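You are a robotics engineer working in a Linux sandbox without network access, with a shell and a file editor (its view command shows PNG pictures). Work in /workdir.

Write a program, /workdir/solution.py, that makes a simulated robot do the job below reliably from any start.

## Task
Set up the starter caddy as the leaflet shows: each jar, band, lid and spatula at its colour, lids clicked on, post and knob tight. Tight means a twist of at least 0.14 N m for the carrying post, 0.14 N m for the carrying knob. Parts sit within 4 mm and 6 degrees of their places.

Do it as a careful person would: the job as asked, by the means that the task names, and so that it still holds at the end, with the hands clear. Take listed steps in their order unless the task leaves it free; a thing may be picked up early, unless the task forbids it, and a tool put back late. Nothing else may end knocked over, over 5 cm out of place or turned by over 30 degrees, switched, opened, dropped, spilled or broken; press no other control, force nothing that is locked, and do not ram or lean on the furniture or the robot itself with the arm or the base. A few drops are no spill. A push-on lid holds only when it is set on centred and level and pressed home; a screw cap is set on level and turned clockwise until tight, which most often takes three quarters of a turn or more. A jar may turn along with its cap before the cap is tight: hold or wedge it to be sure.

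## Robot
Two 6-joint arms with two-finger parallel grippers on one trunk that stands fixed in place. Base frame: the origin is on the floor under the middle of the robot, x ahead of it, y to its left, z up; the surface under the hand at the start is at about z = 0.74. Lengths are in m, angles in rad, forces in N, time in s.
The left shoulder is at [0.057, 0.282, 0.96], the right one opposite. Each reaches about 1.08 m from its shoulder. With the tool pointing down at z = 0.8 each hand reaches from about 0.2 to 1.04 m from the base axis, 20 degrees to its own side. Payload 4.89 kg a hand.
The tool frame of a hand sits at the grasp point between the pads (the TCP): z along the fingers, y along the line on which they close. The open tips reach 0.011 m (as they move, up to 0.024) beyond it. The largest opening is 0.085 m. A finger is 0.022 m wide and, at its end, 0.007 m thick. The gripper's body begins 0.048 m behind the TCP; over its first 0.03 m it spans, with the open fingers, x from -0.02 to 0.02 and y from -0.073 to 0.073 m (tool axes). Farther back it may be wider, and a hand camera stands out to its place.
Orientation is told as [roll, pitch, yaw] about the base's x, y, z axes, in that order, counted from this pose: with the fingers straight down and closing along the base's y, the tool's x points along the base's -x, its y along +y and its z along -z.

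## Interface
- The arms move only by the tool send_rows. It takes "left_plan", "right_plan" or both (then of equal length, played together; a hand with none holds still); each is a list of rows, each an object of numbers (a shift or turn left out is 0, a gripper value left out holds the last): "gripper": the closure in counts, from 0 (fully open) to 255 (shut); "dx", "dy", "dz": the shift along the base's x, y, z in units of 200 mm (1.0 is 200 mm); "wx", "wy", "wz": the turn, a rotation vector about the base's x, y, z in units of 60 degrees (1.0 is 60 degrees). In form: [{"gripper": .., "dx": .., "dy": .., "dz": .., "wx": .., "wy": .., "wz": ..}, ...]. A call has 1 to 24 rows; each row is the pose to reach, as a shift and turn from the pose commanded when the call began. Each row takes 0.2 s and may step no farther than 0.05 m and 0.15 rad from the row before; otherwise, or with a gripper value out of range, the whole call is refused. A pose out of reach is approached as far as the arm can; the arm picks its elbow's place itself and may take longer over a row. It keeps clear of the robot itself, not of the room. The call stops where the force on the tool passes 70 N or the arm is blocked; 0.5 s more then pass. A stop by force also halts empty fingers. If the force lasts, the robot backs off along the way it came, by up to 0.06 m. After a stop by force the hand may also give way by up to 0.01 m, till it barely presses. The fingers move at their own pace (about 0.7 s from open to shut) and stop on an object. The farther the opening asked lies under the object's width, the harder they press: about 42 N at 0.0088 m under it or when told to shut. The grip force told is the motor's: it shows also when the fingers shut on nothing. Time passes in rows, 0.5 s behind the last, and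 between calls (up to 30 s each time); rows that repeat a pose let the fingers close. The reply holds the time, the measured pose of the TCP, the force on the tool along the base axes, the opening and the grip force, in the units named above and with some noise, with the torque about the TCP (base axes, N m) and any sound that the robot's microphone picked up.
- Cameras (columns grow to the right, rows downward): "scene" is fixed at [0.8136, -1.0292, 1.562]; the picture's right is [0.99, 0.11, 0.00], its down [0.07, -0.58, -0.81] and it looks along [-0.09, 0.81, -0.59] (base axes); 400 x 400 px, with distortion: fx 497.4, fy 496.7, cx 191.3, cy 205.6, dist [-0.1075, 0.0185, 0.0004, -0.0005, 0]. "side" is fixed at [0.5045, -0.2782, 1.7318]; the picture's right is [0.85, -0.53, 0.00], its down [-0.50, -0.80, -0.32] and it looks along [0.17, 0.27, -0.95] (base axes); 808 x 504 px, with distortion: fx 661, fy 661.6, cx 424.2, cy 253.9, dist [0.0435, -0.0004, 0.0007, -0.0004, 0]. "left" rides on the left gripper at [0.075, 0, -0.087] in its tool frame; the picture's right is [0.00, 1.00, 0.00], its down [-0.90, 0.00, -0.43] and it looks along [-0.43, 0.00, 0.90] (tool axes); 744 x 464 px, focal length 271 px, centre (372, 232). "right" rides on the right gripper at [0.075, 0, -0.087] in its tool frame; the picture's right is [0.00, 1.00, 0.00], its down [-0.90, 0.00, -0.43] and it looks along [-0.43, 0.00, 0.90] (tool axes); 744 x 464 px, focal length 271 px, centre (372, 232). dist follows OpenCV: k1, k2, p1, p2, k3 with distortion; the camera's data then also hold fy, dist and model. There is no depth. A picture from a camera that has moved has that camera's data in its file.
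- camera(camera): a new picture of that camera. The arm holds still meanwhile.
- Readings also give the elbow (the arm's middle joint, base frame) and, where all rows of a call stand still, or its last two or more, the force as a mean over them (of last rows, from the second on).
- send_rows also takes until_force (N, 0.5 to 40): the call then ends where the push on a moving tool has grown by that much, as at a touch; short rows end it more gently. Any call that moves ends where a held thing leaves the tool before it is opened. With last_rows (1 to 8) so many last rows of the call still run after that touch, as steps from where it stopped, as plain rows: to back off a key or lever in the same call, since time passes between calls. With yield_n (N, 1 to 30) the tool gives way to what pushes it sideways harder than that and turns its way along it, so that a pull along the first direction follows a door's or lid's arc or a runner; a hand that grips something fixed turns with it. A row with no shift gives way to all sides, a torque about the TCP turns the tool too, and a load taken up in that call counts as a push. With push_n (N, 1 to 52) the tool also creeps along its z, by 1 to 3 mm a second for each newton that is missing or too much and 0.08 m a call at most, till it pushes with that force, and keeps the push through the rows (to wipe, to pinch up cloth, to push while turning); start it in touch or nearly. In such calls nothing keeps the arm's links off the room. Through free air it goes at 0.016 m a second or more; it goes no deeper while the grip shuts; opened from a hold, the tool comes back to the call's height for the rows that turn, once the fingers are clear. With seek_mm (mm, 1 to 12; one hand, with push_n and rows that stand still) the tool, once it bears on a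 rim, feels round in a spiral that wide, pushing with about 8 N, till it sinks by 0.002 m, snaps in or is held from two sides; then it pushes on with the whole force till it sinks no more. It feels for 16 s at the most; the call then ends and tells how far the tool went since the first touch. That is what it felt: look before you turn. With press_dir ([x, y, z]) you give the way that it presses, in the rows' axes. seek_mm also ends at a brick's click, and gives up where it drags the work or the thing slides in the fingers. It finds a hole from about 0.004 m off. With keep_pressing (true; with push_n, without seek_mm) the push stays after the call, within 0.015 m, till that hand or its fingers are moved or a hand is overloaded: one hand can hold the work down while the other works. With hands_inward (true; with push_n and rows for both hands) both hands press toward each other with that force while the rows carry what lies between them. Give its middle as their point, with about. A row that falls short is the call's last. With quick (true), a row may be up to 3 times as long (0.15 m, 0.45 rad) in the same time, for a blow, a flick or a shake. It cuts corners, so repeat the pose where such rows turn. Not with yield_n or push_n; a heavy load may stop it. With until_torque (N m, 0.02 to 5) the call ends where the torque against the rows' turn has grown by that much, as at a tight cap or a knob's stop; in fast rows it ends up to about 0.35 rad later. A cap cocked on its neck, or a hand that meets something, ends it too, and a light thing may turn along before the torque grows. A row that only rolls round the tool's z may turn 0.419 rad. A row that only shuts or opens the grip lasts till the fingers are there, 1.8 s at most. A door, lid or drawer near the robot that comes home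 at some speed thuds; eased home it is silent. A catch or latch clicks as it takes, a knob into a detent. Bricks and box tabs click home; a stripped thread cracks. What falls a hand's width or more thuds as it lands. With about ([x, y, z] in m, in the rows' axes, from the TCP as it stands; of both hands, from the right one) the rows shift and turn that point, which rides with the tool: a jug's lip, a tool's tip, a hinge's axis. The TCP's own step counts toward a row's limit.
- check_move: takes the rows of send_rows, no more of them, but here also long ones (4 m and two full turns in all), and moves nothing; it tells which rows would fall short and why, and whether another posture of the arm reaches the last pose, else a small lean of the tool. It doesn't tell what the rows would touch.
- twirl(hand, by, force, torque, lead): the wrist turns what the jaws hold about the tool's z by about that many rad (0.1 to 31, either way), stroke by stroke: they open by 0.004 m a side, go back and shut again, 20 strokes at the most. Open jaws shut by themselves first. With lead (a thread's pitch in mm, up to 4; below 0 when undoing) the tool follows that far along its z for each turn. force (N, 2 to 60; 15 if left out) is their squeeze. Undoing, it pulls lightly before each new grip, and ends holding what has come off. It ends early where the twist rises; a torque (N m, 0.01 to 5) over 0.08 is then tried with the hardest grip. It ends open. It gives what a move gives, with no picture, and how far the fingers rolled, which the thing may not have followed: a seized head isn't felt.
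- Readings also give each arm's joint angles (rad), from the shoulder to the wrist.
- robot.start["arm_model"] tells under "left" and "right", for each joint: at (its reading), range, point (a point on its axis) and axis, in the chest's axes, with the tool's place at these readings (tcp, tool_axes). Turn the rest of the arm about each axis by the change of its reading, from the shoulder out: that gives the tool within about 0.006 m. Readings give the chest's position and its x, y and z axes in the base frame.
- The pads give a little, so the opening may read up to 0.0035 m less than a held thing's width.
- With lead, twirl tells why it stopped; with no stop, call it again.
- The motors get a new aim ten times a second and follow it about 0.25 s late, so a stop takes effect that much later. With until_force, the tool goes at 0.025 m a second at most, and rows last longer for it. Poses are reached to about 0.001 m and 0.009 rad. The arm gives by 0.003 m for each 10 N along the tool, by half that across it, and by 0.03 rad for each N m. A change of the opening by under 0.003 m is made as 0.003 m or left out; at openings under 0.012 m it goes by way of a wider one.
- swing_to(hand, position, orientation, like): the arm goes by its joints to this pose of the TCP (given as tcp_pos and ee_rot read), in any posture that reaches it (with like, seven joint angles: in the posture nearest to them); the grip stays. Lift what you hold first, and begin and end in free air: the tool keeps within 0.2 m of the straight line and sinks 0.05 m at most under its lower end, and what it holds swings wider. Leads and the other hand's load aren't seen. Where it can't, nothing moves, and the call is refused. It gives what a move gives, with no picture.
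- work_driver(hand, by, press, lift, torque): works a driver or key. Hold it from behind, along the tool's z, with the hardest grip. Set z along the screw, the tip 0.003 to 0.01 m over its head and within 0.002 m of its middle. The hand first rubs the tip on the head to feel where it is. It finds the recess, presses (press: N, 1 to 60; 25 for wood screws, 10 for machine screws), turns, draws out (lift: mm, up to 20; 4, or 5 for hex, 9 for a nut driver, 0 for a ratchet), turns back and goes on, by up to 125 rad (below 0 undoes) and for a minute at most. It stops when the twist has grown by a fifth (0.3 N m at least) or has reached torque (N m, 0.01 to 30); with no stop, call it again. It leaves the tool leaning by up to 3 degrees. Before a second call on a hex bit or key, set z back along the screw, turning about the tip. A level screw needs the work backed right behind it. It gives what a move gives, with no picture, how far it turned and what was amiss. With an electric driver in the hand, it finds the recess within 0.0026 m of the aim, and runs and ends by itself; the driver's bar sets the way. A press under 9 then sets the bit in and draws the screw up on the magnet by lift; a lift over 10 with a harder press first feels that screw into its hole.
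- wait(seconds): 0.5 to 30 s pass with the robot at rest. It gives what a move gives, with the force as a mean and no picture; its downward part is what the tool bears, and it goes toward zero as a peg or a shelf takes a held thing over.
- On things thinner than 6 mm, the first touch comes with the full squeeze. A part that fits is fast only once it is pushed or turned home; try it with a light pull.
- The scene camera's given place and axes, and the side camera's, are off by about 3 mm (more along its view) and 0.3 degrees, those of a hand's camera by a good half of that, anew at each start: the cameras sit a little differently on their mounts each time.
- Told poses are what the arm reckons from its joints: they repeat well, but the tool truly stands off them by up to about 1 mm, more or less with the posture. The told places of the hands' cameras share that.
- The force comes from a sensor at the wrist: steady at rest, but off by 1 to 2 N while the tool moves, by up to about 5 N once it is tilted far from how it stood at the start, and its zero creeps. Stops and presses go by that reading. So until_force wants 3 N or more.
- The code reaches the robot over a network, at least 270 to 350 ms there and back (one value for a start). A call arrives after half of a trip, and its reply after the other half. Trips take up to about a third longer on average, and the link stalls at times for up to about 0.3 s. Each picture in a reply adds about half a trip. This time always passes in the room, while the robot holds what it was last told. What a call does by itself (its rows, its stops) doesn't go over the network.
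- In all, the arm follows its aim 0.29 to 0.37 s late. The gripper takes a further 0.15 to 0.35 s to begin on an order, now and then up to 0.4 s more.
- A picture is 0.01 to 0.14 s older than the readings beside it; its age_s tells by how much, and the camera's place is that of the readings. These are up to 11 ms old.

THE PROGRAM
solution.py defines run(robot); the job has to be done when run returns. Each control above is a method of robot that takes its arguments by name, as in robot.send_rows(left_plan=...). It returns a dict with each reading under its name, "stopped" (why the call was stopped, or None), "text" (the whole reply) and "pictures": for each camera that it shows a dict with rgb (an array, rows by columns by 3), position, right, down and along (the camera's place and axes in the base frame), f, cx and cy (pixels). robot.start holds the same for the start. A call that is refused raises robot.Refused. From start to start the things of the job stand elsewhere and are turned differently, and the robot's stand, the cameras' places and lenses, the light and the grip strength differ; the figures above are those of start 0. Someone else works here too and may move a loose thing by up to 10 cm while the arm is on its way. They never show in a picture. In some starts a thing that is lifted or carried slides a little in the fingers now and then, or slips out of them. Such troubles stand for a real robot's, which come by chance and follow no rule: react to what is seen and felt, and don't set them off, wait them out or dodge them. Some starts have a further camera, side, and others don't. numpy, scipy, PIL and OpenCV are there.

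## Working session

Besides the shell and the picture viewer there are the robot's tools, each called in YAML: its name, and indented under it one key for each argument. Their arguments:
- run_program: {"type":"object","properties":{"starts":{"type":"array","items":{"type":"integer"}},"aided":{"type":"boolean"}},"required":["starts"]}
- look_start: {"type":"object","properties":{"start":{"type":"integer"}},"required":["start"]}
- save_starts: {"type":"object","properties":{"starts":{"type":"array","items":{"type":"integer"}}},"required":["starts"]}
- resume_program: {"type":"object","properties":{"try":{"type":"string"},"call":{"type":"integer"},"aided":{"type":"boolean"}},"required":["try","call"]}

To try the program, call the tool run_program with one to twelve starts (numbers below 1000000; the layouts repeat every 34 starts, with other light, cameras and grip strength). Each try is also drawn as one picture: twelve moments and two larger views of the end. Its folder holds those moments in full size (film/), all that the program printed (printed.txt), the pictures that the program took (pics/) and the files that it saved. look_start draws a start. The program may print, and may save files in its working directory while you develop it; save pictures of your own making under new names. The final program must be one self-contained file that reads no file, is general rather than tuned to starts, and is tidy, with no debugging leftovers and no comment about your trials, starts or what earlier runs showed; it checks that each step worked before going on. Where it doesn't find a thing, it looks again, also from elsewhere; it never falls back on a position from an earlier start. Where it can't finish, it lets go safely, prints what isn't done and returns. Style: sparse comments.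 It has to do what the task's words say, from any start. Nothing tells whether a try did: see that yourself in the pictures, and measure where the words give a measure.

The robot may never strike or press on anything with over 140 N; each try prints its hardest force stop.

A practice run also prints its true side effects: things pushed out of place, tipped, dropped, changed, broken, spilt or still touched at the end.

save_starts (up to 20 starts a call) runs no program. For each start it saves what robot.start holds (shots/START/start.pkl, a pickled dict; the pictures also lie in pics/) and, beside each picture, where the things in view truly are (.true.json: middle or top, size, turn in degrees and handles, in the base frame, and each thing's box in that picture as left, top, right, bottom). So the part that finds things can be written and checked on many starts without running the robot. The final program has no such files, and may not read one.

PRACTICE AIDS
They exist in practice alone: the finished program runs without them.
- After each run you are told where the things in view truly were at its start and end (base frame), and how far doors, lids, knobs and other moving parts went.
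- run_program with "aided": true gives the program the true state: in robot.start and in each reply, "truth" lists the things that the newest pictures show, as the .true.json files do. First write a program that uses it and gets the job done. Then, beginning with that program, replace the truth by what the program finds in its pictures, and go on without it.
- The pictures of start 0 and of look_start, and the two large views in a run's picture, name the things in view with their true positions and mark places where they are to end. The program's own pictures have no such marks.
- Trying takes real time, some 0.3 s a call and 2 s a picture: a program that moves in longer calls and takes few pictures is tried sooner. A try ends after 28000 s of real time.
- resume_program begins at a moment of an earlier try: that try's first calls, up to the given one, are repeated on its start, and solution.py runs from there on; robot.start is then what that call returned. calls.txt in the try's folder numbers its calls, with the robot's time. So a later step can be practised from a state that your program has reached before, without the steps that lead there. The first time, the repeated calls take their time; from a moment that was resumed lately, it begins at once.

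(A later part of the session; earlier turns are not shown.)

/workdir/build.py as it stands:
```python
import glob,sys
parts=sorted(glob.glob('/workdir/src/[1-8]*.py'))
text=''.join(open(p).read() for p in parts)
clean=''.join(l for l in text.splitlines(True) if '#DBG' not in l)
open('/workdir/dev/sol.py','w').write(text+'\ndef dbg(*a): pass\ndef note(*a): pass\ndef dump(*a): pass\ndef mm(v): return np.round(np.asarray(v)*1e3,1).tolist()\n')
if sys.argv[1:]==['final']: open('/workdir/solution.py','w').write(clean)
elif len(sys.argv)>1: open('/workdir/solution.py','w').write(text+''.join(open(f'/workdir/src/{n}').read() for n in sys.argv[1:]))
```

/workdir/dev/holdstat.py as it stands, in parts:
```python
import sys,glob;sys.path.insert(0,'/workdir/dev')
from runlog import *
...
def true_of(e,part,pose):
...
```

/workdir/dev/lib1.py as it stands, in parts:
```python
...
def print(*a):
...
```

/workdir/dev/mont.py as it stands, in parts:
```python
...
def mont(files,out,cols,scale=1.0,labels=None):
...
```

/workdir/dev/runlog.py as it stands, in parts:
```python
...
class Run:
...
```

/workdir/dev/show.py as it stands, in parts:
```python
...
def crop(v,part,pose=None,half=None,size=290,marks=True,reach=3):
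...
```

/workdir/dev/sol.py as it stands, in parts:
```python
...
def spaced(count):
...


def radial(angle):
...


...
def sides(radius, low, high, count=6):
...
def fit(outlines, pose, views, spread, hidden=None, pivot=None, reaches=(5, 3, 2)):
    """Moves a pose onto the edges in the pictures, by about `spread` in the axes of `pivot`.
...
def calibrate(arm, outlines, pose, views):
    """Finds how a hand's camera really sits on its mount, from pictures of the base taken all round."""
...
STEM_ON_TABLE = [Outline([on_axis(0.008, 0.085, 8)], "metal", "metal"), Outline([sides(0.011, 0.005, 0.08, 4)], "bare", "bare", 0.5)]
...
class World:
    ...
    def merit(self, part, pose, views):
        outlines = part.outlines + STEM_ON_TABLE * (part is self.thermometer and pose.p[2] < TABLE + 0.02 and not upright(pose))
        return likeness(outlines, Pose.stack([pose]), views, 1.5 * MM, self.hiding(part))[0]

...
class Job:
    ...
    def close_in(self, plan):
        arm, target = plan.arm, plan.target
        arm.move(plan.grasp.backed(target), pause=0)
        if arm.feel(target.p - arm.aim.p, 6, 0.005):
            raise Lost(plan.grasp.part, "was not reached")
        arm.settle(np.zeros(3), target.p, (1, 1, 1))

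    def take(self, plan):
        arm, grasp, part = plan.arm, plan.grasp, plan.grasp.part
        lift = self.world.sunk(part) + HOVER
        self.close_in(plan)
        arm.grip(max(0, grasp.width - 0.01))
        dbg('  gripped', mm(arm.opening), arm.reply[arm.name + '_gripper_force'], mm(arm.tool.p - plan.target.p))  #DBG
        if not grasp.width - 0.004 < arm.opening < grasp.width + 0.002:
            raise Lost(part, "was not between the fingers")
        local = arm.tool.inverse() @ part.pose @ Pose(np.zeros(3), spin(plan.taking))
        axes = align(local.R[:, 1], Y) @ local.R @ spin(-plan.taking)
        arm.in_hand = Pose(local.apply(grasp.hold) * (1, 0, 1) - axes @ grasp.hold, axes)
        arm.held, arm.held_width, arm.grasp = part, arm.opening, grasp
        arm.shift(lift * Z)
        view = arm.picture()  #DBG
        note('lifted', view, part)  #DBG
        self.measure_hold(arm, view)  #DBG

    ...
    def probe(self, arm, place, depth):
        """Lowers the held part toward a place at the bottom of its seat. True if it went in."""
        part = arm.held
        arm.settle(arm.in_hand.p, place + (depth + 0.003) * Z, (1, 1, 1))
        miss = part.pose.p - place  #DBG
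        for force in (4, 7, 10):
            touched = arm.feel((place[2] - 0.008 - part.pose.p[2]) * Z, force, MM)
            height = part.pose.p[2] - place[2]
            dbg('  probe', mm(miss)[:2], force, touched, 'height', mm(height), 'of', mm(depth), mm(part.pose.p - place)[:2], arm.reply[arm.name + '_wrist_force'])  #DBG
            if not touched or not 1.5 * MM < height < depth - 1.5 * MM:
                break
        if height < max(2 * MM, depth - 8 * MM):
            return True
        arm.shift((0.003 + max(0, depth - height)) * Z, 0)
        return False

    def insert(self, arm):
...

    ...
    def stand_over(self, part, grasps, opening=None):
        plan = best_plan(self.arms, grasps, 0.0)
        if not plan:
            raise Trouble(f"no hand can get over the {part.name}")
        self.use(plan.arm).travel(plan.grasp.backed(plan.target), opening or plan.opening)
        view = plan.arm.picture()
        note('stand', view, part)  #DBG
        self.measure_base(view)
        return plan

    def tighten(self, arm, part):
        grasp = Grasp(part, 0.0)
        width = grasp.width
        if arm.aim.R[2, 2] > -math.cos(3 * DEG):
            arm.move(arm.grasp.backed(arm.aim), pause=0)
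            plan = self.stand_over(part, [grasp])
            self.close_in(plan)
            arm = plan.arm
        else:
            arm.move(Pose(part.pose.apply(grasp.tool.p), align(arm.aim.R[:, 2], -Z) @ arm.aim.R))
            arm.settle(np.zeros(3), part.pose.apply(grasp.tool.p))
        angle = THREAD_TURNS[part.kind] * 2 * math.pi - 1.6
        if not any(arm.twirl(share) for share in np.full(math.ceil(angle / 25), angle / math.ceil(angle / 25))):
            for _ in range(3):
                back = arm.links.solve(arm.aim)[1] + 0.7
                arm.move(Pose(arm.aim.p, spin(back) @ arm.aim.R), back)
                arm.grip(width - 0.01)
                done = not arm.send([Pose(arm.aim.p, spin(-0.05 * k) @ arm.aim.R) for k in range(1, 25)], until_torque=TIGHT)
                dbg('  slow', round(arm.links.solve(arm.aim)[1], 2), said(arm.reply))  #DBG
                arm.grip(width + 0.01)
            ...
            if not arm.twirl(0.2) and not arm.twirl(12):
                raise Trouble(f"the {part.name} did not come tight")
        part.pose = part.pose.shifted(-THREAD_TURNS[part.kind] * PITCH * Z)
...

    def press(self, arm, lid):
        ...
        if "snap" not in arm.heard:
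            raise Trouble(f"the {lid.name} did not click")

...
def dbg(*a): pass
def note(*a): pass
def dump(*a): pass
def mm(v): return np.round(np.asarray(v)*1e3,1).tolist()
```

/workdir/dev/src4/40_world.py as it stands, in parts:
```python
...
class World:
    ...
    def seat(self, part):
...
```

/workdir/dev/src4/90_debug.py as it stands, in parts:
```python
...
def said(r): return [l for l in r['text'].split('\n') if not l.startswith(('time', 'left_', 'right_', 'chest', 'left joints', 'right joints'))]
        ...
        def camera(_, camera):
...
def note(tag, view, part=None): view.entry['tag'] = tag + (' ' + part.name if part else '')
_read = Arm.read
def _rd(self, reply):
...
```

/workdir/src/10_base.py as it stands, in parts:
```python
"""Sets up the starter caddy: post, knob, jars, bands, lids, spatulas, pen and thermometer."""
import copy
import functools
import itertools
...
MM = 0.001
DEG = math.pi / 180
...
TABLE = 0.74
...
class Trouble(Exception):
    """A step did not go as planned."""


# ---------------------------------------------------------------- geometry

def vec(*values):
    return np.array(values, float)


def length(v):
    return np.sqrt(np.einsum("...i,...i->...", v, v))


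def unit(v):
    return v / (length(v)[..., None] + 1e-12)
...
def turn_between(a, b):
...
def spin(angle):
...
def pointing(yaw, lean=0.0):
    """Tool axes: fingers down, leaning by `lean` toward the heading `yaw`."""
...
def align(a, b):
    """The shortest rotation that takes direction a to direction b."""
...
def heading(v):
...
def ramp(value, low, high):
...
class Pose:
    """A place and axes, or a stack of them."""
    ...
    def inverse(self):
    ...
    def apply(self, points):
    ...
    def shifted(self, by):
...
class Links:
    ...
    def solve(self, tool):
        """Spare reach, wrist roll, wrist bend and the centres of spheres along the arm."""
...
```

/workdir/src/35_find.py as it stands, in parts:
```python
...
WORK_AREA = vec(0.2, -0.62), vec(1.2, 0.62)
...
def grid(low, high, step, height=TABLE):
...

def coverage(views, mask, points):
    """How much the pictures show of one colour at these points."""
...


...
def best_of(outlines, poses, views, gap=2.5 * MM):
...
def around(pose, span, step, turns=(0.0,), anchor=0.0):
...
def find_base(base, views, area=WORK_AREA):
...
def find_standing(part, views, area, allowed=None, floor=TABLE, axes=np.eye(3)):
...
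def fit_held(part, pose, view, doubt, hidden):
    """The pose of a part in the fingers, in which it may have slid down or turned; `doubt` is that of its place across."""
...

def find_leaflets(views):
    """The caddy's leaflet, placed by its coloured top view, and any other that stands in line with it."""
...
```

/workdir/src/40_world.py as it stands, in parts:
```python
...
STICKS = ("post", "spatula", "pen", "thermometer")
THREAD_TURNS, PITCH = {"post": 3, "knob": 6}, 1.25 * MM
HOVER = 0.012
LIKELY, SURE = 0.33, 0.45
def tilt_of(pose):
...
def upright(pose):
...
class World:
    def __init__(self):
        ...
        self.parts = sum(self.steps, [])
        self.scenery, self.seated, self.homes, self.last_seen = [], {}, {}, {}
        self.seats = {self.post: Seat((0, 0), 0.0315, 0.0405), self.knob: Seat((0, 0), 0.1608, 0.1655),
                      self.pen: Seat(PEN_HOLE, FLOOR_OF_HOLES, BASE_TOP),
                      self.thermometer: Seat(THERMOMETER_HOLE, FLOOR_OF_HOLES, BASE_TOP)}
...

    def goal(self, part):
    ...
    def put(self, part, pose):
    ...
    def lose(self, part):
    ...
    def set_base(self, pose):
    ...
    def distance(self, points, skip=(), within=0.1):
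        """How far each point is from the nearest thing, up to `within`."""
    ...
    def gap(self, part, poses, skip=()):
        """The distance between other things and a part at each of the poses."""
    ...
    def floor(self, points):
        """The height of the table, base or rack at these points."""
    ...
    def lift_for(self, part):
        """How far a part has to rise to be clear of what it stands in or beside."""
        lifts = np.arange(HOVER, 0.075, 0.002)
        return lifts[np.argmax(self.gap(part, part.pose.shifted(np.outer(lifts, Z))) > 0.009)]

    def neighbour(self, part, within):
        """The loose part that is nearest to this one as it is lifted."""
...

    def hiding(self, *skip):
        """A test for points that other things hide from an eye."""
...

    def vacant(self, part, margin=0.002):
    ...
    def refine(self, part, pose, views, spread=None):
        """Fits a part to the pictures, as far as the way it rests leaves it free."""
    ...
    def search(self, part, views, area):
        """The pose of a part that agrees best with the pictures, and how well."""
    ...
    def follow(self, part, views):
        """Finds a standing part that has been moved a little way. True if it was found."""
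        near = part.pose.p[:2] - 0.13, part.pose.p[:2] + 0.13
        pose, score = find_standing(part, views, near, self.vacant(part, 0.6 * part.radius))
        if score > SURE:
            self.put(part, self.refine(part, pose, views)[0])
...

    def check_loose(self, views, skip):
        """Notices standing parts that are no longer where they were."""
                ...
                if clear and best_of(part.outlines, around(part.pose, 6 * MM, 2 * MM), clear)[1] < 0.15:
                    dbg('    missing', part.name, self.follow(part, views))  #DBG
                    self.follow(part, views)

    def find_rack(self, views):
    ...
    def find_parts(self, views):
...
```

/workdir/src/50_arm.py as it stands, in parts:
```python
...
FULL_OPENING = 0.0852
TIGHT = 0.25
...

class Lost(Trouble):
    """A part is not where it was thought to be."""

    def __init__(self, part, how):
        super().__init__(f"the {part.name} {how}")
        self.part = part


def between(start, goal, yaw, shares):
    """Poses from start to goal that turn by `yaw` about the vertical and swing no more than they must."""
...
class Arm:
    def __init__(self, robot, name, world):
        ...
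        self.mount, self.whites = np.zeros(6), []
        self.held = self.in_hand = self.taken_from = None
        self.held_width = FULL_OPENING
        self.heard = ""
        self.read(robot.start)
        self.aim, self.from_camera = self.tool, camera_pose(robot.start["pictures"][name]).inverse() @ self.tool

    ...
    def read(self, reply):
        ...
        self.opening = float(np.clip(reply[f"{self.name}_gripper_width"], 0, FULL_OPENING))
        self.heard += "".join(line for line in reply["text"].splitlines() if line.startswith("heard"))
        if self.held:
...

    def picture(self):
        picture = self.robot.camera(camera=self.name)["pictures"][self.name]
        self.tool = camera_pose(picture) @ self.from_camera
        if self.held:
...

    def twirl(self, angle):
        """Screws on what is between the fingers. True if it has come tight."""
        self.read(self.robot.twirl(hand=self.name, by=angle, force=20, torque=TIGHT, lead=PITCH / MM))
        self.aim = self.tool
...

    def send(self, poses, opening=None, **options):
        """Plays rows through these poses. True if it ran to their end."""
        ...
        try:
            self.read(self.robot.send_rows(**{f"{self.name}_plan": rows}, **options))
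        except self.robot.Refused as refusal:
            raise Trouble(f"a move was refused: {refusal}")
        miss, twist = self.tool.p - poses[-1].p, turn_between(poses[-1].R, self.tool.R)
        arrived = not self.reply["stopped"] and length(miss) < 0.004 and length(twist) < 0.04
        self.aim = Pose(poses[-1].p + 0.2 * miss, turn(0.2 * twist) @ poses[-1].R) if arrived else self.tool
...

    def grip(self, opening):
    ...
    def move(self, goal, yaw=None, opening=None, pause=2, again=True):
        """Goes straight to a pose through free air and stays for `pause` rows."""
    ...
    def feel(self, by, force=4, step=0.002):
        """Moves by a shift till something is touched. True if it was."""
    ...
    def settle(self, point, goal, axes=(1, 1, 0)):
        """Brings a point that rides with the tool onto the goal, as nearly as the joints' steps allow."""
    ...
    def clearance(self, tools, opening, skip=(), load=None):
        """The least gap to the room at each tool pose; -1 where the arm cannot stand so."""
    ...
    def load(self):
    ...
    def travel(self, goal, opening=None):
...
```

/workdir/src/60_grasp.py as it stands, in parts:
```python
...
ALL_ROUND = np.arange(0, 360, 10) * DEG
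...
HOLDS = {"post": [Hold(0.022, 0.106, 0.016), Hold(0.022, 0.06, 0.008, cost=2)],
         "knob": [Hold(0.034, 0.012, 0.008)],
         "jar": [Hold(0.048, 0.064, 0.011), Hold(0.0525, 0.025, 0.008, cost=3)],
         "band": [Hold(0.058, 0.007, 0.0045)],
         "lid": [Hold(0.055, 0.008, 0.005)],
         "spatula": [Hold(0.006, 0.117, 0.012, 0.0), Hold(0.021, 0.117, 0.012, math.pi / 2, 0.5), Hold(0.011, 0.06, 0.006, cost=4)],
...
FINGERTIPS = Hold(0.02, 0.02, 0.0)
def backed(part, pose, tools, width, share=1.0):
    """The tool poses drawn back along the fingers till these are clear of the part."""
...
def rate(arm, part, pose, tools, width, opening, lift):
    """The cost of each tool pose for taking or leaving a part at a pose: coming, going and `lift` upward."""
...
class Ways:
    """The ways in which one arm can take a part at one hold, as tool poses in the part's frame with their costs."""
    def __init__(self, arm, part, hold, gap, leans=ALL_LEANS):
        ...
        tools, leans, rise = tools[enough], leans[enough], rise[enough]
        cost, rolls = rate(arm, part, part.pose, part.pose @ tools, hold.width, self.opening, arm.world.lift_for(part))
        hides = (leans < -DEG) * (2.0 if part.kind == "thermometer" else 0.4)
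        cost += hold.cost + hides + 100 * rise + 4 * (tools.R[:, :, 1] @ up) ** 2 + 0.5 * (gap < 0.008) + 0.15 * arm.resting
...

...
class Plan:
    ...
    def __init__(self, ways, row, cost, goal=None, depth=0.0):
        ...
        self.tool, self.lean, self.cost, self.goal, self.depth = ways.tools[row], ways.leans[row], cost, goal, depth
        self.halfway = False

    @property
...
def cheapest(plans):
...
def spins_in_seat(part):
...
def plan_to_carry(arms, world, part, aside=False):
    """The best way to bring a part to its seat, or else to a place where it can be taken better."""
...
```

```bash
cd /workdir && python - <<'EOF'
import re
def sub(path, old, new, count=1):
    s=open(path).read(); assert s.count(old)>=1, (path, old); open(path,'w').write(s.replace(old,new,count))
sub('src/40_world.py', "return lifts[np.argmax(self.gap(part, part.pose.shifted(np.outer(lifts, Z))) > 0.009)]",
    "return lifts[np.minimum(self.gap(part, part.pose.shifted(np.outer(lifts, Z))), 0.009).argmax()]")
sub('src/40_world.py', "                    dbg('    missing', part.name, self.follow(part, views))  #DBG\n", "                    dbg('    missing', part.name)  #DBG\n")
sub('src/40_world.py', "self.scenery, self.seated, self.homes, self.last_seen = [], {}, {}, {}\n", "self.scenery, self.seated, self.homes, self.last_seen = [], {}, {}, {}\n        self.heard = \"\"\n")
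sub('src/50_arm.py', """        self.held = self.in_hand = self.taken_from = None
        self.held_width = FULL_OPENING
        self.heard = ""
""", """        self.held = self.in_hand = None
        self.held_width, self.failures = FULL_OPENING, []
""")
sub('src/50_arm.py', "self.heard += ", "self.world.heard += ")
sub('src/50_arm.py', """    def picture(self):
        picture = self.robot.camera(camera=self.name)["pictures"][self.name]
""", """    def ask(self, control, **arguments):
        try:
            return control(**arguments)
        except self.robot.Refused as refusal:
            raise Trouble(f"the robot refused: {refusal}")

    def picture(self):
        picture = self.ask(self.robot.camera, camera=self.name)["pictures"][self.name]
""")
sub('src/50_arm.py', "self.read(self.robot.twirl(hand=self.name,", "self.read(self.ask(self.robot.twirl, hand=self.name,")
sub('src/50_arm.py', """        try:
            self.read(self.robot.send_rows(**{f"{self.name}_plan": rows}, **options))
        except self.robot.Refused as refusal:
            raise Trouble(f"a move was refused: {refusal}")
""", """        self.read(self.ask(self.robot.send_rows, **{f"{self.name}_plan": rows}, **options))
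""")
sub('src/60_grasp.py', """        cost, rolls = rate(arm, part, part.pose, part.pose @ tools, hold.width, self.opening, arm.world.lift_for(part))
""", """        targets = part.pose @ tools
        cost, rolls = rate(arm, part, part.pose, targets, hold.width, self.opening, arm.world.lift_for(part))
        for failed in arm.failures:
            cost += 3 * ramp(length((targets.R - failed.R).reshape(-1, 9)) + 20 * length(targets.p - failed.p), 1.3, 0.3)
""")
sub('src/60_grasp.py', """        self.halfway = False
""", """        self.halfway, self.origin = False, None
""")
open('src/60_grasp.py','a').write('''

def plan_looks(arms, world, spot, count, back):
    """An arm and its tool poses that show a spot well from different sides, from about `back` away."""
    yaws, leans, backs = (a.ravel() for a in np.meshgrid(ALL_ROUND[::2], np.arange(-15, 46, 15) * DEG, back * vec(1, 1.3, 1.7)))
    tools = Pose(spot, pointing(yaws, leans)) @ Pose(np.outer(-backs, Z))
    eyes = (tools @ arms[0].from_camera.inverse()).p
    hidden = world.hiding()(spot + 0.03 * np.vstack([np.zeros(3), radial(math.pi * spaced(6))]), eyes[:, None])
    shown, options = (1.15 - hidden.mean(1)) * np.sqrt(back / backs) * (tools.p[:, 2] > TABLE + 0.11), []
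    for arm in arms:
        roll = arm.links.solve(tools)[1]
        worth, total, rows = shown * (arm.clearance(tools, FULL_OPENING) > 0.02) * (1 - 0.04 * roll ** 2), 0, []
        while len(rows) < count and worth.max() > 0:
            rows.append(worth.argmax())
            total += worth.max()
            worth = worth * ramp(length(unit(eyes - spot) - unit(eyes[rows[-1]] - spot)), 0, 0.7)
        rows.sort(key=lambda row: roll[row] * (-1 if arm.links.solve(arm.aim)[1] > 0 else 1))
        options.append((total * (0.85 if arm.resting else 1), arm, [tools[row] for row in rows]))
    return max(options, key=lambda row: row[0])[1:]
''')
EOF
cat > src/70_job.py <<'EOF'


# ---------------------------------------------------------------- the job

SURVEY = {"left": ((0.48, 0.25, 0, 0), (0.70, 0.28, 0, 0), (0.76, 0.08, -15, 15)),
          "right": ((0.48, -0.12, 0, 0), (0.70, -0.25, 0, 0), (0.80, -0.12, 15, 15))}
ON_BASE = vec(0.004, 0.004, 0, 0, 0, 0.02)
PROBES = [rung * 0.9 * MM * radial(math.pi * spaced(count)) for rung, count in ((0, 1), (0, 1), (1, 6), (2, 10), (3, 14))]
TRIES = 7


class Job:
    def __init__(self, robot):
        self.world = World()
        self.arms = [Arm(robot, name, self.world) for name in SURVEY]
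        self.fast, self.reasons, self.plan = set(), {}, None

    def use(self, arm):
        for other in self.arms:
            if other is not arm and not other.resting:
                other.travel(other.rest)
        return arm

    # ---- looking

    def overview(self, shift, yaw):
        views = []
        self.arms[1].move(self.arms[1].rest)
        for arm in self.arms:
            for x, y, facing, lean in SURVEY[arm.name]:
                arm.move(Pose(vec(x, y, 1.1) + shift, pointing(facing * DEG + yaw, lean * DEG)))
                views.append(arm.picture())
                note('survey', views[-1])  #DBG
            arm.move(arm.rest)
        return views

    def calibrate_cameras(self):
        base, views = self.world.base, []
        for arm in self.arms:
            self.use(arm)
            outward, own = heading(base.pose.p - arm.links.shoulder), []
            for yaw, height in ((-120, 0.24), (-40, 0.18), (40, 0.24), (120, 0.18)):
                try:
                    arm.travel(Pose(base.pose.p + height * Z, pointing(outward + yaw * DEG)))
                except Trouble:
                    dbg('CALIB skipped')  #DBG
                    continue
                own.append(arm.picture())
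                note('calib', own[-1])  #DBG
            if len(own) > 1:
                base.pose = calibrate(arm, base.outlines, base.pose, own)
            dbg('calib', arm.name, mm(arm.mount), mm(base.pose.p))  #DBG
            views += own
        return views

    def survey(self):
        world, views = self.world, []
        for shift, yaw in ((0 * X, 0.0), (-0.05 * X + 0.06 * Y, 0.5), (-0.05 * X - 0.06 * Y, -0.5)):
            self.use(None) if views else None
            views += self.overview(shift, yaw)
            world.base.pose, score = find_base(world.base, views)
            world.scenery = find_leaflets(views)
            dbg('base', round(score, 2), 'leaflets', len(world.scenery))  #DBG
            if score > 0.25 and world.scenery:
                views += self.calibrate_cameras()
                world.find_rack(views)
                if world.rack.pose:
                    break
        else:
            raise Trouble("the base, the rack and the leaflet were not all found")
        world.find_parts(views)
        for part in world.parts:
            if not part.pose:
                pose, score = world.search(part, views, WORK_AREA)
                dbg('guess', part.name, round(score, 2), pose and mm(pose.p))  #DBG
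                world.last_seen[part] = pose.apply(part.height / 2 * Z) if pose else world.rack.pose.p
                self.attempt(part, self.locate)
        dump(world)  #DBG

    def look_at(self, spot, count=3, back=0.2):
        arm, poses = plan_looks(self.arms, self.world, spot, count, back)
        views = []
        for pose in poses:
            try:
                self.use(arm).travel(pose, FULL_OPENING)
            except Trouble as trouble:
                dbg('  LOOK skipped', trouble)  #DBG
                continue
            views.append(arm.picture())
            note('look', views[-1])  #DBG
        return views

    def locate(self, part):
        """Looks for a thing where it was last seen, then ever farther away."""
        world = self.world
        for spot in world.places_to_look(part):
            views = self.look_at(spot)
            if part is world.base:
                pose, score = find_base(part, views)
                if score > 0.25:
                    return world.set_base(fit(part.outlines, pose, views, ON_BASE)[0])
                continue
            pose, score = world.search(part, views, square(spot, 0.17))
            dbg('  locate', part.name, mm(spot), [v.index for v in views], round(score, 2), pose and mm(pose.p))  #DBG
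            if score > LIKELY:
                middle = pose.apply(part.height / 2 * Z)
                views += self.look_at(middle, 2, 0.12)
                pose, score = world.search(part, views, square(middle, 0.08))
                dbg('  close', [v.index for v in views], round(score, 2), pose and mm(pose.p), pose and round(tilt_of(pose) / DEG), off(part, pose, views))  #DBG
                if score > SURE:
                    world.put(part, pose)
                    return world.check_loose(views, (part,))
        raise Hopeless(f"the {part.name} was not found")

    def sight(self, plan):
        """Measures a part from where the hand waits. True if it is where the plan has it."""
        arm, part, world = plan.arm, plan.part, self.world
        expected, views = part.pose, [arm.picture()]
        note('sight', views[-1], part)  #DBG
        if part.kind in STICKS or not upright(expected):
            beside = arm.aim @ Pose([(0, y, z) for z in (0, -0.025) for y in (0.04, -0.04)])
            arm.travel(beside[np.minimum(arm.clearance(beside, arm.opening), 0.02).argmax()])
            views.append(arm.picture())
            note('sight2', views[-1], part)  #DBG
        nearby, _ = best_of(part.outlines, around(expected, 6 * MM, 1.5 * MM), views, 2 * MM)
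        pose, quality = max((world.refine(part, start, views) for start in (expected, nearby)), key=lambda row: row[1])
        merit = world.merit(part, pose, views)
        dbg('  sight', views[0].index, round(merit, 2), round(quality, 2), mm(pose.p - expected.p), 'tilt', mm(pose.R[:2, 2]))  #DBG
        if merit > LIKELY:
            world.put(part, pose)
        elif part.kind in STICKS or not world.follow(part, views):
            raise Lost(part, "is not where it was")
        world.check_loose(views, (part,))
        ends = np.outer((0, part.height), Z)
        return length(part.pose.apply(ends) - expected.apply(ends)).max() < 0.005

    def measure_hold(self, arm, view, doubt):
        part = arm.held
        pose, quality = fit_held(part, part.pose, view, doubt, self.world.hiding(part))
        dbg('  hold', view.index, round(quality, 2), mm((pose.p - part.pose.p) @ view.tool.R), round(length(turn_between(part.pose.R, pose.R)) / DEG, 1), off(part, pose, [view]))  #DBG
        part.pose, arm.in_hand = pose, view.tool.inverse() @ pose

    def measure_base(self, views):
        world, base = self.world, self.world.base
        hidden = world.hiding(base)
        pose, quality = fit(base.outlines, base.pose, views, ON_BASE, hidden)
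        if quality < 0.55:
            turned = best_of(base.outlines, around(base.pose, 9 * MM, 3 * MM, np.arange(-30, 31, 1.5) * DEG), views)[0]
            moved = find_base(base, views, square(base.pose.p, 0.13))[0]
            others = [fit(base.outlines, start, views, ON_BASE, hidden) for start in (turned, moved) if start]
            pose, quality = max([(pose, quality)] + others, key=lambda row: row[1])
        dbg('  base', round(quality, 2), mm(pose.p - base.pose.p)[:2], round(turn_between(base.pose.R, pose.R)[2] / DEG, 1))  #DBG
        if quality < 0.4:
            raise Lost(base, "is not where it was")
        world.set_base(pose)

    def confirm(self, part, views):
        """Checks that the pictures show a part in its seat."""
        world = self.world
        pose, quality = world.refine(part, part.pose, views, vec(0.001, 0.001, 0.001, 0.02, 0.02, 0))
        merit = world.merit(part, pose, views)
        dbg('  confirm', part.name, views[0].index, round(merit, 2), round(quality, 2), mm(pose.p - part.pose.p), mm(pose.R[:2, 2]), off(part, pose, views))  #DBG
        if merit < 0.2:
            raise Lost(part, "is not in its seat")

    # ---- handling

    def close_in(self, plan):
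        arm, target = plan.arm, plan.target
        arm.travel(plan.approach, plan.opening)
        arm.feel(target.p - arm.aim.p, 6, 0.005)
        if length(arm.tool.p - target.p) > 0.004:
            arm.move(plan.approach)
            raise Lost(plan.part, "was not reached")
        arm.settle(np.zeros(3), target.p, (1, 1, 1))

    def take(self, plan):
        arm, part, hold, world = plan.arm, plan.part, plan.hold, self.world
        lift = world.lift_for(part)
        self.close_in(plan)
        arm.grip(max(0, hold.width - 0.01))
        dbg('  gripped', mm(arm.opening), arm.reply[arm.name + '_gripper_force'], mm(arm.tool.p - plan.target.p))  #DBG
        if not hold.width - 0.004 < arm.opening < hold.width + 0.002:
            arm.grip(plan.opening)
            arm.move(plan.approach)
            raise Lost(part, "was not between the fingers")
        # The closing fingers centre the part and square it to the pads.
        local, centre = arm.tool.inverse() @ part.pose, hold.height * Z
        axes = align(local.R @ plan.tool.R[:, 1], Y) @ local.R
        arm.in_hand = Pose(local.apply(centre) * (1, 0, 1) - axes @ centre, axes)
        arm.held, arm.held_width, plan.origin = part, arm.opening, (part.pose, max(0, lift - HOVER))
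        world.seated.pop(part, None)
        self.fast.discard(part)
        world.heard = ""
        arm.shift(lift * Z, 2)
        view = arm.picture()
        note('lifted', view, part)  #DBG
        self.measure_hold(arm, view, 0.002)

    def leaving(self, plan):
        """The tool pose that best sets the held part down at the plan's goal."""
        arm, part, width = plan.arm, plan.part, plan.hold.width
        spins = ALL_ROUND if plan.halfway else spins_in_seat(part)
        if len(spins) > 2:
            spins = spins + heading(plan.goal.R.T @ part.pose.R[:, 0])
        poses = plan.goal @ Pose(np.zeros(3), spin(spins))
        tools = poses @ arm.in_hand.inverse()
        cost, roll = rate(arm, part, poses, tools, width, width + 0.01, plan.depth + HOVER)
        cost += 0.3 * np.abs(roll - arm.links.solve(arm.aim)[1])
        if not np.isfinite(cost.min()):
            raise Trouble(f"the {part.name} cannot be set down as it is held")
        return tools[cost.argmin()]

    def bring_over(self, plan):
        arm = plan.arm
        for looked in range(5):
            over = self.leaving(plan).shifted((plan.depth + HOVER) * Z)
            if looked and length(over.p - arm.aim.p) < 0.008 and length(turn_between(arm.aim.R, over.R)) < 2 * DEG:
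                if length(turn_between(arm.tool.R, over.R)) > 0.012:
                    arm.move(over, pause=0)
                return
            arm.travel(over)
            view = arm.picture()
            note('over', view, plan.part)  #DBG
            self.measure_hold(arm, view, 0.0003)
            if not plan.halfway:
                self.measure_base([view])
                plan.goal = self.world.goal(plan.part)
        raise Trouble(f"the {plan.part.name} does not stay still in the fingers")

    def probe(self, plan, offset):
        """Lowers the held part toward its goal, a little to one side. True if it went down all the way."""
        arm, part, depth, place = plan.arm, plan.part, plan.depth, plan.goal.p + offset
        arm.settle(arm.in_hand.p, place + (depth + 0.004) * Z, (1, 1, 1))
        miss = part.pose.p - place  #DBG
        for force in (4, 7, 10):
            touched = arm.feel((place[2] - 0.014 - part.pose.p[2]) * Z, force, MM)
            height = part.pose.p[2] - place[2]
            dbg('  probe', mm(offset)[:2], mm(miss)[:2], force, touched, 'height', mm(height), 'of', mm(depth), mm(part.pose.p - place)[:2], arm.reply[arm.name + '_wrist_force'])  #DBG
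            if not touched or not 1.5 * MM < height < depth - 1.5 * MM:
                break
        if height < (min(8 * MM, depth / 2) if depth > 0.004 else 0.012):
            return True
        arm.shift((0.004 + max(0, depth - height)) * Z, 0)
        if 2 * MM < height - depth < 8 * MM:
            # It hangs lower in the fingers than it seemed to.
            arm.in_hand = arm.in_hand.shifted((depth - height) * arm.tool.R[2])
        return False

    def release(self, plan, pose):
        arm, part = plan.arm, plan.part
        arm.held = None
        self.world.put(part, pose)
        arm.grip(min(FULL_OPENING, plan.hold.width + 0.01))
        arm.move(backed(part, pose, arm.aim, plan.hold.width))

    def set_down(self, plan):
        for offsets in PROBES:
            self.bring_over(plan)
            if any(self.probe(plan, offset) for offset in offsets):
                axes = plan.part.pose.R
                return self.release(plan, Pose(plan.goal.p, align(axes[:, 2], plan.goal.R[:, 2]) @ axes))
        raise Trouble(f"the {plan.part.name} did not go in")

    def carry(self, part, aside=False):
        """Takes a part to its seat, or one step nearer to it, or out of the way."""
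        world = self.world
        for _ in range(4):
            self.plan = plan = plan_to_carry(self.arms, world, part, aside)
            blocker = world.neighbour(part, 0.001 if plan else 0.04)
            if blocker and not aside:
                dbg(part.name, 'blocked by', blocker.name)  #DBG
                return self.carry(blocker, aside=True)
            if not plan:
                raise Hopeless(f"no hand can take the {part.name}")
            dbg(part.name, 't', round(max(a.reply['time'] for a in self.arms)), plan.arm.name, 'lean', round(plan.lean / DEG), 'w', mm(plan.hold.width), mm(plan.opening), 'cost', round(plan.cost, 1), 'HALFWAY' * plan.halfway)  #DBG
            self.use(plan.arm).travel(plan.approach, plan.opening)
            if self.sight(plan):
                break
        else:
            raise Lost(part, "keeps moving")
        self.take(plan)
        self.set_down(plan)
        if plan.halfway:
            world.lose(part)
            self.locate(part)
        else:
            self.look_back(plan)

    def look_back(self, plan):
        view = plan.arm.picture()
        note('done', view, plan.part)  #DBG
        self.measure_base([view])
        self.confirm(plan.part, [view])

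    # ---- making fast

    def stand_over(self, part, hold, gap, leans):
        self.plan = plan = cheapest(Ways(arm, part, hold, gap, leans).plan() for arm in self.arms)
        if not plan:
            raise Hopeless(f"no hand can get over the {part.name}")
        dbg(' fasten', part.name, 't', round(max(a.reply['time'] for a in self.arms)), plan.arm.name, 'lean', round(plan.lean / DEG), 'cost', round(plan.cost, 1))  #DBG
        self.use(plan.arm).travel(plan.approach, plan.opening)
        view = plan.arm.picture()
        note('stand', view, part)  #DBG
        self.measure_base([view])
        return plan

    def tighten(self, part):
        """Spins the part most of the way on, then turns it slowly, so that the base stays put as it comes tight."""
        plan = self.stand_over(part, HOLDS[part.kind][0], 0.009, vec(0))
        arm, width = plan.arm, plan.hold.width
        self.close_in(plan)
        angle = THREAD_TURNS[part.kind] * 2 * math.pi - 1.6
        calls = math.ceil(angle / 25)
        tight = any(arm.twirl(angle / calls) for _ in range(calls))
        for _ in range(0 if tight else 3):
            back = arm.links.solve(arm.aim)[1] + 0.7
            arm.move(Pose(arm.aim.p, spin(back) @ arm.aim.R), back)
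            arm.grip(width - 0.01)
            free = arm.send([Pose(arm.aim.p, spin(-0.05 * k) @ arm.aim.R) for k in range(1, 25)], until_torque=TIGHT)
            dbg('  slow', round(arm.links.solve(arm.aim)[1], 2), said(arm.reply))  #DBG
            arm.grip(width + 0.01)
            if not free:
                break
        tight = tight or arm.twirl(0.2) or arm.twirl(12)
        self.release(plan, Pose(self.world.goal(part).p - THREAD_TURNS[part.kind] * PITCH * Z, part.pose.R))
        if not tight:
            raise Trouble(f"the {part.name} did not come tight")
        return plan

    def press(self, lid):
        plan = self.stand_over(lid, FINGERTIPS, 0.0, np.arange(0, 25, 7.5) * DEG)
        arm, world = plan.arm, self.world
        arm.move(plan.target.shifted(0.004 * Z))
        for force in (20, 40):
            if "snap" not in world.heard:
                arm.feel(-0.024 * Z, force, MM)
                dbg('  press', force, mm(arm.tool.p - plan.target.p), world.heard)  #DBG
        if "snap" not in world.heard:
            arm.send([arm.aim] * 10, push_n=52, press_dir=[0, 0, -1])
            dbg('  press', 52, mm(arm.tool.p - plan.target.p), world.heard)  #DBG
        arm.aim = arm.tool
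        arm.move(plan.approach)
        if "snap" not in world.heard:
            del world.seated[lid]
            raise Trouble(f"the {lid.name} did not click")
        return plan

    # ---- the course of the work

    def finished(self, part):
        return part in self.world.seated and (part in self.fast or part.kind not in ("post", "knob", "lid"))

    def advance(self, part):
        if not part.pose:
            self.locate(part)
        elif part not in self.world.seated:
            self.carry(part)
        else:
            plan = self.press(part) if part.kind == "lid" else self.tighten(part)
            self.fast.add(part)
            self.look_back(plan)

    def attempt(self, part, action):
        """Does one thing for a part and clears up if it goes wrong. False if trying again is of no use."""
        self.plan = None
        try:
            action(part)
        except Trouble as trouble:
            dbg('TROUBLE', trouble)  #DBG
            self.reasons[part] = str(trouble)
            self.recover(trouble)
            return not isinstance(trouble, Hopeless)
        return True

    def recover(self, trouble):
        world, plan = self.world, self.plan
        if plan and plan.part.pose and not plan.origin:
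            plan.arm.failures.append(plan.target)
        if isinstance(trouble, Lost):
            world.lose(trouble.part)
        if plan and plan.arm.held:
            self.put_back(plan)
        if isinstance(trouble, Lost) and trouble.part is world.base:
            self.attempt(world.base, self.locate)

    def put_back(self, plan):
        arm, part = plan.arm, plan.part
        (plan.goal, plan.depth), plan.halfway = plan.origin, True
        try:
            self.set_down(plan)
        except Trouble as trouble:
            dbg('TROUBLE in put back', trouble)  #DBG
            with contextlib.suppress(Trouble):
                if arm.held:
                    arm.feel((TABLE - arm.aim.p[2]) * Z)
                    self.release(plan, part.pose)
        arm.held = None
        self.world.lose(part)

    def install(self, part):
        for _ in range(TRIES):
            if self.finished(part) or not self.attempt(part, self.advance):
                return

    def inspect(self):
        """Looks the caddy over from all sides."""
        world = self.world
        views = self.look_at(world.base.pose.p + 0.09 * Z, 4, 0.17)
        self.attempt(world.base, lambda base: self.measure_base(views))
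        for part in list(world.seated):
            self.attempt(part, lambda part: self.confirm(part, views))

    def work(self):
        world = self.world
        self.survey()
        for _ in range(2):
            for step in world.steps:
                for part in step * 2:
                    if part not in world.needs or self.finished(world.needs[part]):
                        self.install(part)
            self.inspect()
            if all(map(self.finished, world.parts)):
                break
        for part in world.parts:
            if not part.pose:
                self.attempt(part, self.locate)

    def withdraw(self):
        for arm in self.arms:
            with contextlib.suppress(Trouble):
                arm.travel(arm.rest, FULL_OPENING)


def run(robot):
    job = Job(robot)
    try:
        job.work()
    except Trouble as trouble:
        print(f"Stopped: {trouble}.")
    job.withdraw()
    undone = [part for part in job.world.parts if not job.finished(part)]
    for part in undone:
        print(f"Not done: the {part.name} ({job.reasons.get(part, 'its turn did not come')}).")
    if not undone:
        print("The caddy is set up.")
EOF
python - <<'EOF'
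def sub(path, old, new, count=1):
    s=open(path).read(); assert s.count(old)>=1, (path, old); open(path,'w').write(s.replace(old,new,count))
import os; os.chdir('/workdir')
sub('src/10_base.py', "import copy\n", "import contextlib\nimport copy\n")
sub('src/10_base.py', '''    """A step did not go as planned."""
''', '''    """A step did not go as planned."""


class Hopeless(Trouble):
    """Trying the step again at once would not help."""


class Lost(Trouble):
    """A part is not where it was thought to be."""

    def __init__(self, part, how):
        super().__init__(f"the {part.name} {how}")
        self.part = part
''')
sub('src/50_arm.py', '''class Lost(Trouble):
    """A part is not where it was thought to be."""

    def __init__(self, part, how):
        super().__init__(f"the {part.name} {how}")
        self.part = part


''', '')
sub('src/35_find.py', "def coverage(", '''def square(middle, half):
    return middle[:2] - half, middle[:2] + half


def coverage(''')
sub('src/40_world.py', '''        near = part.pose.p[:2] - 0.13, part.pose.p[:2] + 0.13
        pose, score = find_standing(part, views, near, self.vacant(part, 0.6 * part.radius))
''', '''        pose, score = find_standing(part, views, square(part.pose.p, 0.13), self.vacant(part, 0.6 * part.radius))
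''')
sub('src/40_world.py', "    def hiding(self", '''    def places_to_look(self, part):
        """Where a part was last seen, then spots all over the table in order of their distance from there."""
        known = np.array([pose.p for pose in (self.base.pose, self.rack.pose, *self.homes.values())])
        first = self.last_seen.get(part, known[0]) * (1, 1, 0) + TABLE * Z
        cells = grid(*WORK_AREA, 0.2).reshape(-1, 3)
        cells = cells[(length(cells[:, None] - known).min(1) < 0.22) & (self.distance(cells + 0.1 * Z) > 0)]
        spots = np.vstack([first, cells[np.argsort(length(cells - first))]])
        return spots + np.outer(self.floor(spots) - TABLE + 0.015, Z)

    def hiding(self''')
sub('build.py', "def dump(*a): pass\\n", "def dump(*a): pass\\ndef off(*a): pass\\n")
EOF
cat dev/holdstat.py | head -40; cat dev/truth.py; python -c "
import pickle;L=pickle.load(open('/workdir/runs/013_start35/log.pkl','rb'))
for t in L[40]['truth']: print(t)"
```

```text
import sys,glob;sys.path.insert(0,'/workdir/dev')
from runlog import *
NAMES={'jar':'starter jar','band':'level band','spatula':'jar spatula','lid':'jar lid','pen':'marker pen','thermometer':'long thermometer','post':'post','knob':'knob'}
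def true_of(e,part,pose):
    c=pose.apply(part.height/2*Z)
    T=[t for t in e['truth'] or [] if NAMES[part.kind] in t['name'] and length(np.array(t['centre'])-c)<0.03]
    return min(T,key=lambda t:length(np.array(t['centre'])-c)) if T else None
def cases(pat):
    for d in sorted(glob.glob('/workdir/runs/'+pat)):
        r=Run(d.split('/')[-1]); first={}
        for k,e in enumerate(r.L):
            if e['held'] and e['tag'].startswith(('lifted','over')):
                if e['tag'].startswith('lifted'): first[e['held']]=Pose(*e['in_hand'])
                yield r,k,e,first[e['held']]
if __name__=='__main__':
    W=World(); N={p.name:p for p in W.parts}; n=0; miss=0; rows=[]
    for r,k,e,ih in cases(sys.argv[1]):
        part=N[e['held']]; tool=Pose(*e['tool']); pose=tool@ih; t=true_of(e,part,pose)
        if not t: miss+=1; continue
        n+=1; d=(np.array(t['centre'])-pose.apply(part.height/2*Z))@tool.R*1e3; tilt=math.degrees(math.acos(min(1,pose.R[2,2])))
        rows.append((part.kind,*d,t['tilt']-tilt))
        if length(d)>2.2 or abs(t['tilt']-tilt)>1.6: print(r.d[-7:],k,e['tag'],np.round(d,1),'tilt',t['tilt'],round(tilt,1),'lean',round(math.degrees(math.acos(-tool.R[2,2]))))
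    print(n,miss)
    for kind in NAMES:
        a=np.array([x[1:] for x in rows if x[0]==kind])
        if len(a): print(kind,len(a),np.round(np.median(a,0),1),np.round(np.median(np.abs(a-np.median(a,0)),0)*1.5,1))
import json,glob
def truth(i):
    T={}
    for f in glob.glob(f'/workdir/shots/{i%34}/pics/*.true.json'):
        for th in json.load(open(f))['things']: T[(th['name'],tuple(th['centre']))]=th
    return list(T.values())
{'name': 'caddy base', 'centre': [0.703, 0.097, 0.76], 'size': [0.24, 0.176, 0.04], 'yaw': -44.0, 'tilt': 0, 'foot_top_z': [0.74, 0.78]}
{'name': 'rye starter jar', 'centre': [0.696, 0.162, 0.789], 'size': [0.053, 0.053, 0.078], 'yaw': -177.0, 'tilt': 0, 'foot_top_z': [0.75, 0.828]}
{'name': 'level band', 'centre': [0.789, -0.068, 0.746], 'size': [0.058, 0.058, 0.012], 'yaw': -26.0, 'tilt': 0, 'foot_top_z': [0.74, 0.752]}
{'name': 'jar spatula', 'centre': [0.876, -0.114, 0.812], 'size': [0.022, 0.011, 0.132], 'yaw': -45.0, 'tilt': 0, 'foot_top_z': [0.746, 0.878]}
{'name': 'wheat starter jar', 'centre': [0.769, 0.092, 0.789], 'size': [0.053, 0.053, 0.078], 'yaw': 60.0, 'tilt': 0, 'foot_top_z': [0.75, 0.828]}
{'name': 'level band', 'centre': [0.603, -0.053, 0.746], 'size': [0.058, 0.058, 0.012], 'yaw': -166.0, 'tilt': 0, 'foot_top_z': [0.74, 0.752]}
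{'name': 'jar spatula', 'centre': [0.965, -0.025, 0.812], 'size': [0.022, 0.011, 0.132], 'yaw': -45.0, 'tilt': 0, 'foot_top_z': [0.746, 0.878]}
{'name': 'spelt starter jar', 'centre': [0.637, 0.102, 0.789], 'size': [0.053, 0.053, 0.078], 'yaw': 30.0, 'tilt': 0, 'foot_top_z': [0.75, 0.828]}
{'name': 'level band', 'centre': [0.943, 0.069, 0.746], 'size': [0.058, 0.058, 0.012], 'yaw': -39.0, 'tilt': 0, 'foot_top_z': [0.74, 0.752]}
{'name': 'jar spatula', 'centre': [0.817, -0.173, 0.812], 'size': [0.022, 0.011, 0.132], 'yaw': -45.0, 'tilt': 0, 'foot_top_z': [0.746, 0.878]}
{'name': 'barley starter jar', 'centre': [0.71, 0.032, 0.789], 'size': [0.053, 0.053, 0.078], 'yaw': 63.0, 'tilt': 0, 'foot_top_z': [0.75, 0.828]}
{'name': 'level band', 'centre': [0.868, 0.005, 0.746], 'size': [0.058, 0.058, 0.012], 'yaw': -40.0, 'tilt': 0, 'foot_top_z': [0.74, 0.752]}
{'name': 'jar spatula', 'centre': [0.906, -0.084, 0.812], 'size': [0.022, 0.011, 0.132], 'yaw': -45.0, 'tilt': 0, 'foot_top_z': [0.746, 0.878]}
{'name': 'long thermometer', 'centre': [0.764, -0.209, 0.75], 'size': [0.036, 0.036, 0.11], 'yaw': -126.0, 'tilt': 81, 'foot_top_z': [0.724, 0.777]}
{'name': 'marker pen', 'centre': [0.846, -0.144, 0.81], 'size': [0.014, 0.014, 0.128], 'yaw': -45.0, 'tilt': 0, 'foot_top_z': [0.746, 0.874]}
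{'name': 'jar lid', 'centre': [0.645, 0.475, 0.748], 'size': [0.055, 0.055, 0.016], 'yaw': -34.0, 'tilt': 0, 'foot_top_z': [0.74, 0.756]}
```

```bash
cd /workdir && python - <<'EOF'
def sub(path, old, new, count=1):
    s=open(path).read(); assert s.count(old)>=1, (path, old); open(path,'w').write(s.replace(old,new,count))
s=open('src/70_job.py').read()
a=s.index("    def overview("); b=s.index("        world.find_parts(views)")
s=s[:a]+'''    def pictures_from(self, arm, poses):
        views = []
        for pose in poses:
            with contextlib.suppress(Trouble):
                self.use(arm).travel(pose, FULL_OPENING)
                views.append(arm.picture())
                note('look', views[-1])  #DBG
        if len(views) < len(poses): dbg('  LOOKS SKIPPED', len(poses) - len(views))  #DBG
        return views

    def look_at(self, spot, count=3, back=0.2):
        return self.pictures_from(*plan_looks(self.arms, self.world, spot, count, back))

    def calibrate_cameras(self):
        base, views = self.world.base, []
        for arm in self.arms[::-1]:
            outward = heading(base.pose.p - arm.links.shoulder)
            own = self.pictures_from(arm, [Pose(base.pose.p + height * Z, pointing(outward + yaw * DEG))
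                                           for yaw, height in ((-120, 0.24), (-40, 0.18), (40, 0.24), (120, 0.18))])
            if len(own) > 1:
                base.pose = calibrate(arm, base.outlines, base.pose, own)
            for v in own: note('calib', v)  #DBG
            dbg('calib', arm.name, mm(arm.mount), mm(base.pose.p))  #DBG
            views += own
        return views

    def survey(self):
        world, views = self.world, []
        for nearer, aside in ((0, 0), (0.05, 0.06), (0.05, -0.06)):
            for arm in self.arms:
                views += self.pictures_from(arm, [Pose((x - nearer, y + aside, 1.1), pointing(yaw * DEG + 8 * aside, lean * DEG))
                                                  for x, y, yaw, lean in SURVEY[arm.name]])
            world.base.pose, score = find_base(world.base, views)
            world.scenery = find_leaflets(views)
            dbg('base', round(score, 2), 'leaflets', len(world.scenery))  #DBG
            if score > 0.25 and world.scenery:
                views += self.calibrate_cameras()
                world.find_rack(views)
                if world.rack.pose:
                    break
        else:
            raise Trouble("the base, the rack and the leaflet were not all found")
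'''+s[b:]
a=s.index("    def look_at(self, spot, count=3, back=0.2):\n        arm, poses"); b=s.index("    def locate(")
s=s[:a]+s[b:]
open('src/70_job.py','w').write(s)
sub('src/90_debug.py', "_read = Arm.read", '''_NAMES = {'jar': 'starter jar', 'band': 'level band', 'spatula': 'jar spatula', 'lid': 'jar lid', 'pen': 'marker pen', 'thermometer': 'long thermometer', 'post': 'post', 'knob': 'knob'}
def off(part, pose, views):
    if not pose: return ''
    c = pose.apply(part.height / 2 * Z)
    T = [t for v in views for t in v.entry['truth'] or [] if _NAMES[part.kind] in t['name'] and length(np.array(t['centre']) - c) < 0.03]
    if not T: return ''
    t = min(T, key=lambda t: length(np.array(t['centre']) - c))
    return f"TRUE-est {mm(np.array(t['centre']) - c)} tilt {t['tilt']}"
_read = Arm.read''')
EOF
python build.py 90_debug.py && python -m pyflakes solution.py 2>/dev/null | head; python -c "import solution"
```

```text
(no output)
```

run_program:
  starts: [35]
  aided: true

```text
start 35: the program ran to its end; ended at 103 s after 37 calls; force stops 0; side effects: none; picture: runs/014_start35/film.png
truly, at the start (base frame, m): caddy base middle [0.703, 0.097, 0.76], turned -44.0 degrees; rye starter jar middle [0.515, 0.067, 0.779], turned 153.0 degrees; level band middle [0.789, -0.068, 0.746], turned -26.0 degrees; jar spatula middle [0.876, -0.114, 0.812], turned -45.0 degrees; wheat starter jar middle [0.769, 0.297, 0.779], turned 81.0 degrees; level band middle [0.603, -0.053, 0.746], turned -166.0 degrees; jar spatula middle [0.965, -0.025, 0.812], turned -45.0 degrees; spelt starter jar middle [0.514, 0.219, 0.779], turned 40.0 degrees; level band middle [0.943, 0.069, 0.746], turned -39.0 degrees; jar spatula middle [0.817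, -0.173, 0.812], turned -45.0 degrees; barley starter jar middle [0.627, 0.292, 0.779], turned 84.0 degrees; level band middle [0.868, 0.005, 0.746], turned -40.0 degrees; jar spatula middle [0.906, -0.084, 0.812], turned -45.0 degrees; long thermometer middle [0.764, -0.209, 0.75], turned -126.0 degrees; marker pen middle [0.846, -0.144, 0.81], turned -45.0 degrees; jar lid middle [0.645, 0.475, 0.748], turned -34.0 degrees
truly, at the end (base frame, m): caddy base middle [0.703, 0.097, 0.76], turned -44.0 degrees; rye starter jar middle [0.515, 0.067, 0.779], turned 153.0 degrees; level band middle [0.789, -0.068, 0.746], turned -26.0 degrees; jar spatula middle [0.876, -0.114, 0.812], turned -45.0 degrees; wheat starter jar middle [0.769, 0.297, 0.779], turned 81.0 degrees; level band middle [0.603, -0.053, 0.746], turned -166.0 degrees; jar spatula middle [0.965, -0.025, 0.812], turned -45.0 degrees; spelt starter jar middle [0.514, 0.219, 0.779], turned 40.0 degrees; level band middle [0.943, 0.069, 0.746], turned -39.0 degrees; jar spatula middle [0.817, -0.173, 0.812], turned -45.0 degrees; barley starter jar middle [0.627, 0.292, 0.779], turned 84.0 degrees; level band middle [0.868, 0.005, 0.746], turned -40.0 degrees; jar spatula middle [0.906, -0.084, 0.812], turned -45.0 degrees; long thermometer middle [0.764, -0.209, 0.75], turned -126.0 degrees; marker pen middle [0.846, -0.144, 0.81], turned -45.0 degrees; jar lid middle [0.645, 0.475, 0.748], turned -34.0 degrees
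rt.outlines + STEM_ON_TABLE * (part is self.thermometer and pose.p[2] < TABLE + 0.02 and not upright(pose))
                               ~~~~~~~~~~~~~~^~~~~~~~~~~~~~~~~~~~~~~~~~~~~~~~~~~~~~~~~~~~~~~~~~~~~~~~~~~~~~~~~~~~~~~~~~~~~~~
TypeError: can't multiply sequence by non-int of type 'numpy.bool'
```

```bash
cd /workdir && python - <<'EOF'
def sub(path, old, new, count=1):
    s=open(path).read(); assert s.count(old)>=1, (path, old); open(path,'w').write(s.replace(old,new,count))
sub('src/40_world.py', """        outlines = part.outlines + STEM_ON_TABLE * (part is self.thermometer and pose.p[2] < TABLE + 0.02 and not upright(pose))
""", """        lying = part is self.thermometer and pose.p[2] < TABLE + 0.02 and not upright(pose)
        outlines = part.outlines + (STEM_ON_TABLE if lying else [])
""")
EOF
cat > dev/losttest.py <<'EOF'
import sys,time;sys.path.insert(0,'/workdir/dev')
from holdstat import *
import sol
def groups(pat):
    for d in sorted(glob.glob('/workdir/runs/'+pat)):
        r=Run(d.split('/')[-1]); G={}
        for k,e in enumerate(r.L):
            if e['tag'].startswith('after'): G.setdefault(e['tag'][6:],[]).append(k)
        for n,ks in G.items(): yield r,n,ks
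if __name__=='__main__':
  ims=[]
  if 'v' in sys.argv[3:]: sol.dbg=print
  for r,n,ks in groups(sys.argv[1]):
    W=r.world(ks[0]); part=W.named[n]; part.pose=None; V=[r.view(k) for k in ks]; t=time.time()
    c=np.mean([v.tool.p for v in V],0)
    f,sc=W.search(part,V,square(c,0.19))
    tr=f and (true_of(V[0].e,part,f) or true_of(V[-1].e,part,f))
    print(r.d[-7:],n,len(V),round(time.time()-t,1),round(sc,2),f and round(tilt_of(f)/DEG),tr and (tr['tilt'],round(float(length(f.apply(part.height/2*Z)-tr['centre'])*1e3),1)),flush=True)
    if f: ims+=[crop(v,part,f,size=180) for v in V[:2]]
  mont(ims,sys.argv[2],8)
EOF
python build.py; rm -f /tmp/a.png; timeout 560 python dev/losttest.py '013*' /tmp/a.png
```

```text
Traceback (most recent call last):
  File "/workdir/dev/losttest.py", line 20, in <module>
    mont(ims,sys.argv[2],8)
    ~~~~^^^^^^^^^^^^^^^^^^^
  File "/workdir/dev/mont.py", line 6, in mont
    w=max(i.width for i in ims);h=max(i.height for i in ims)
ValueError: max() iterable argument is empty
```

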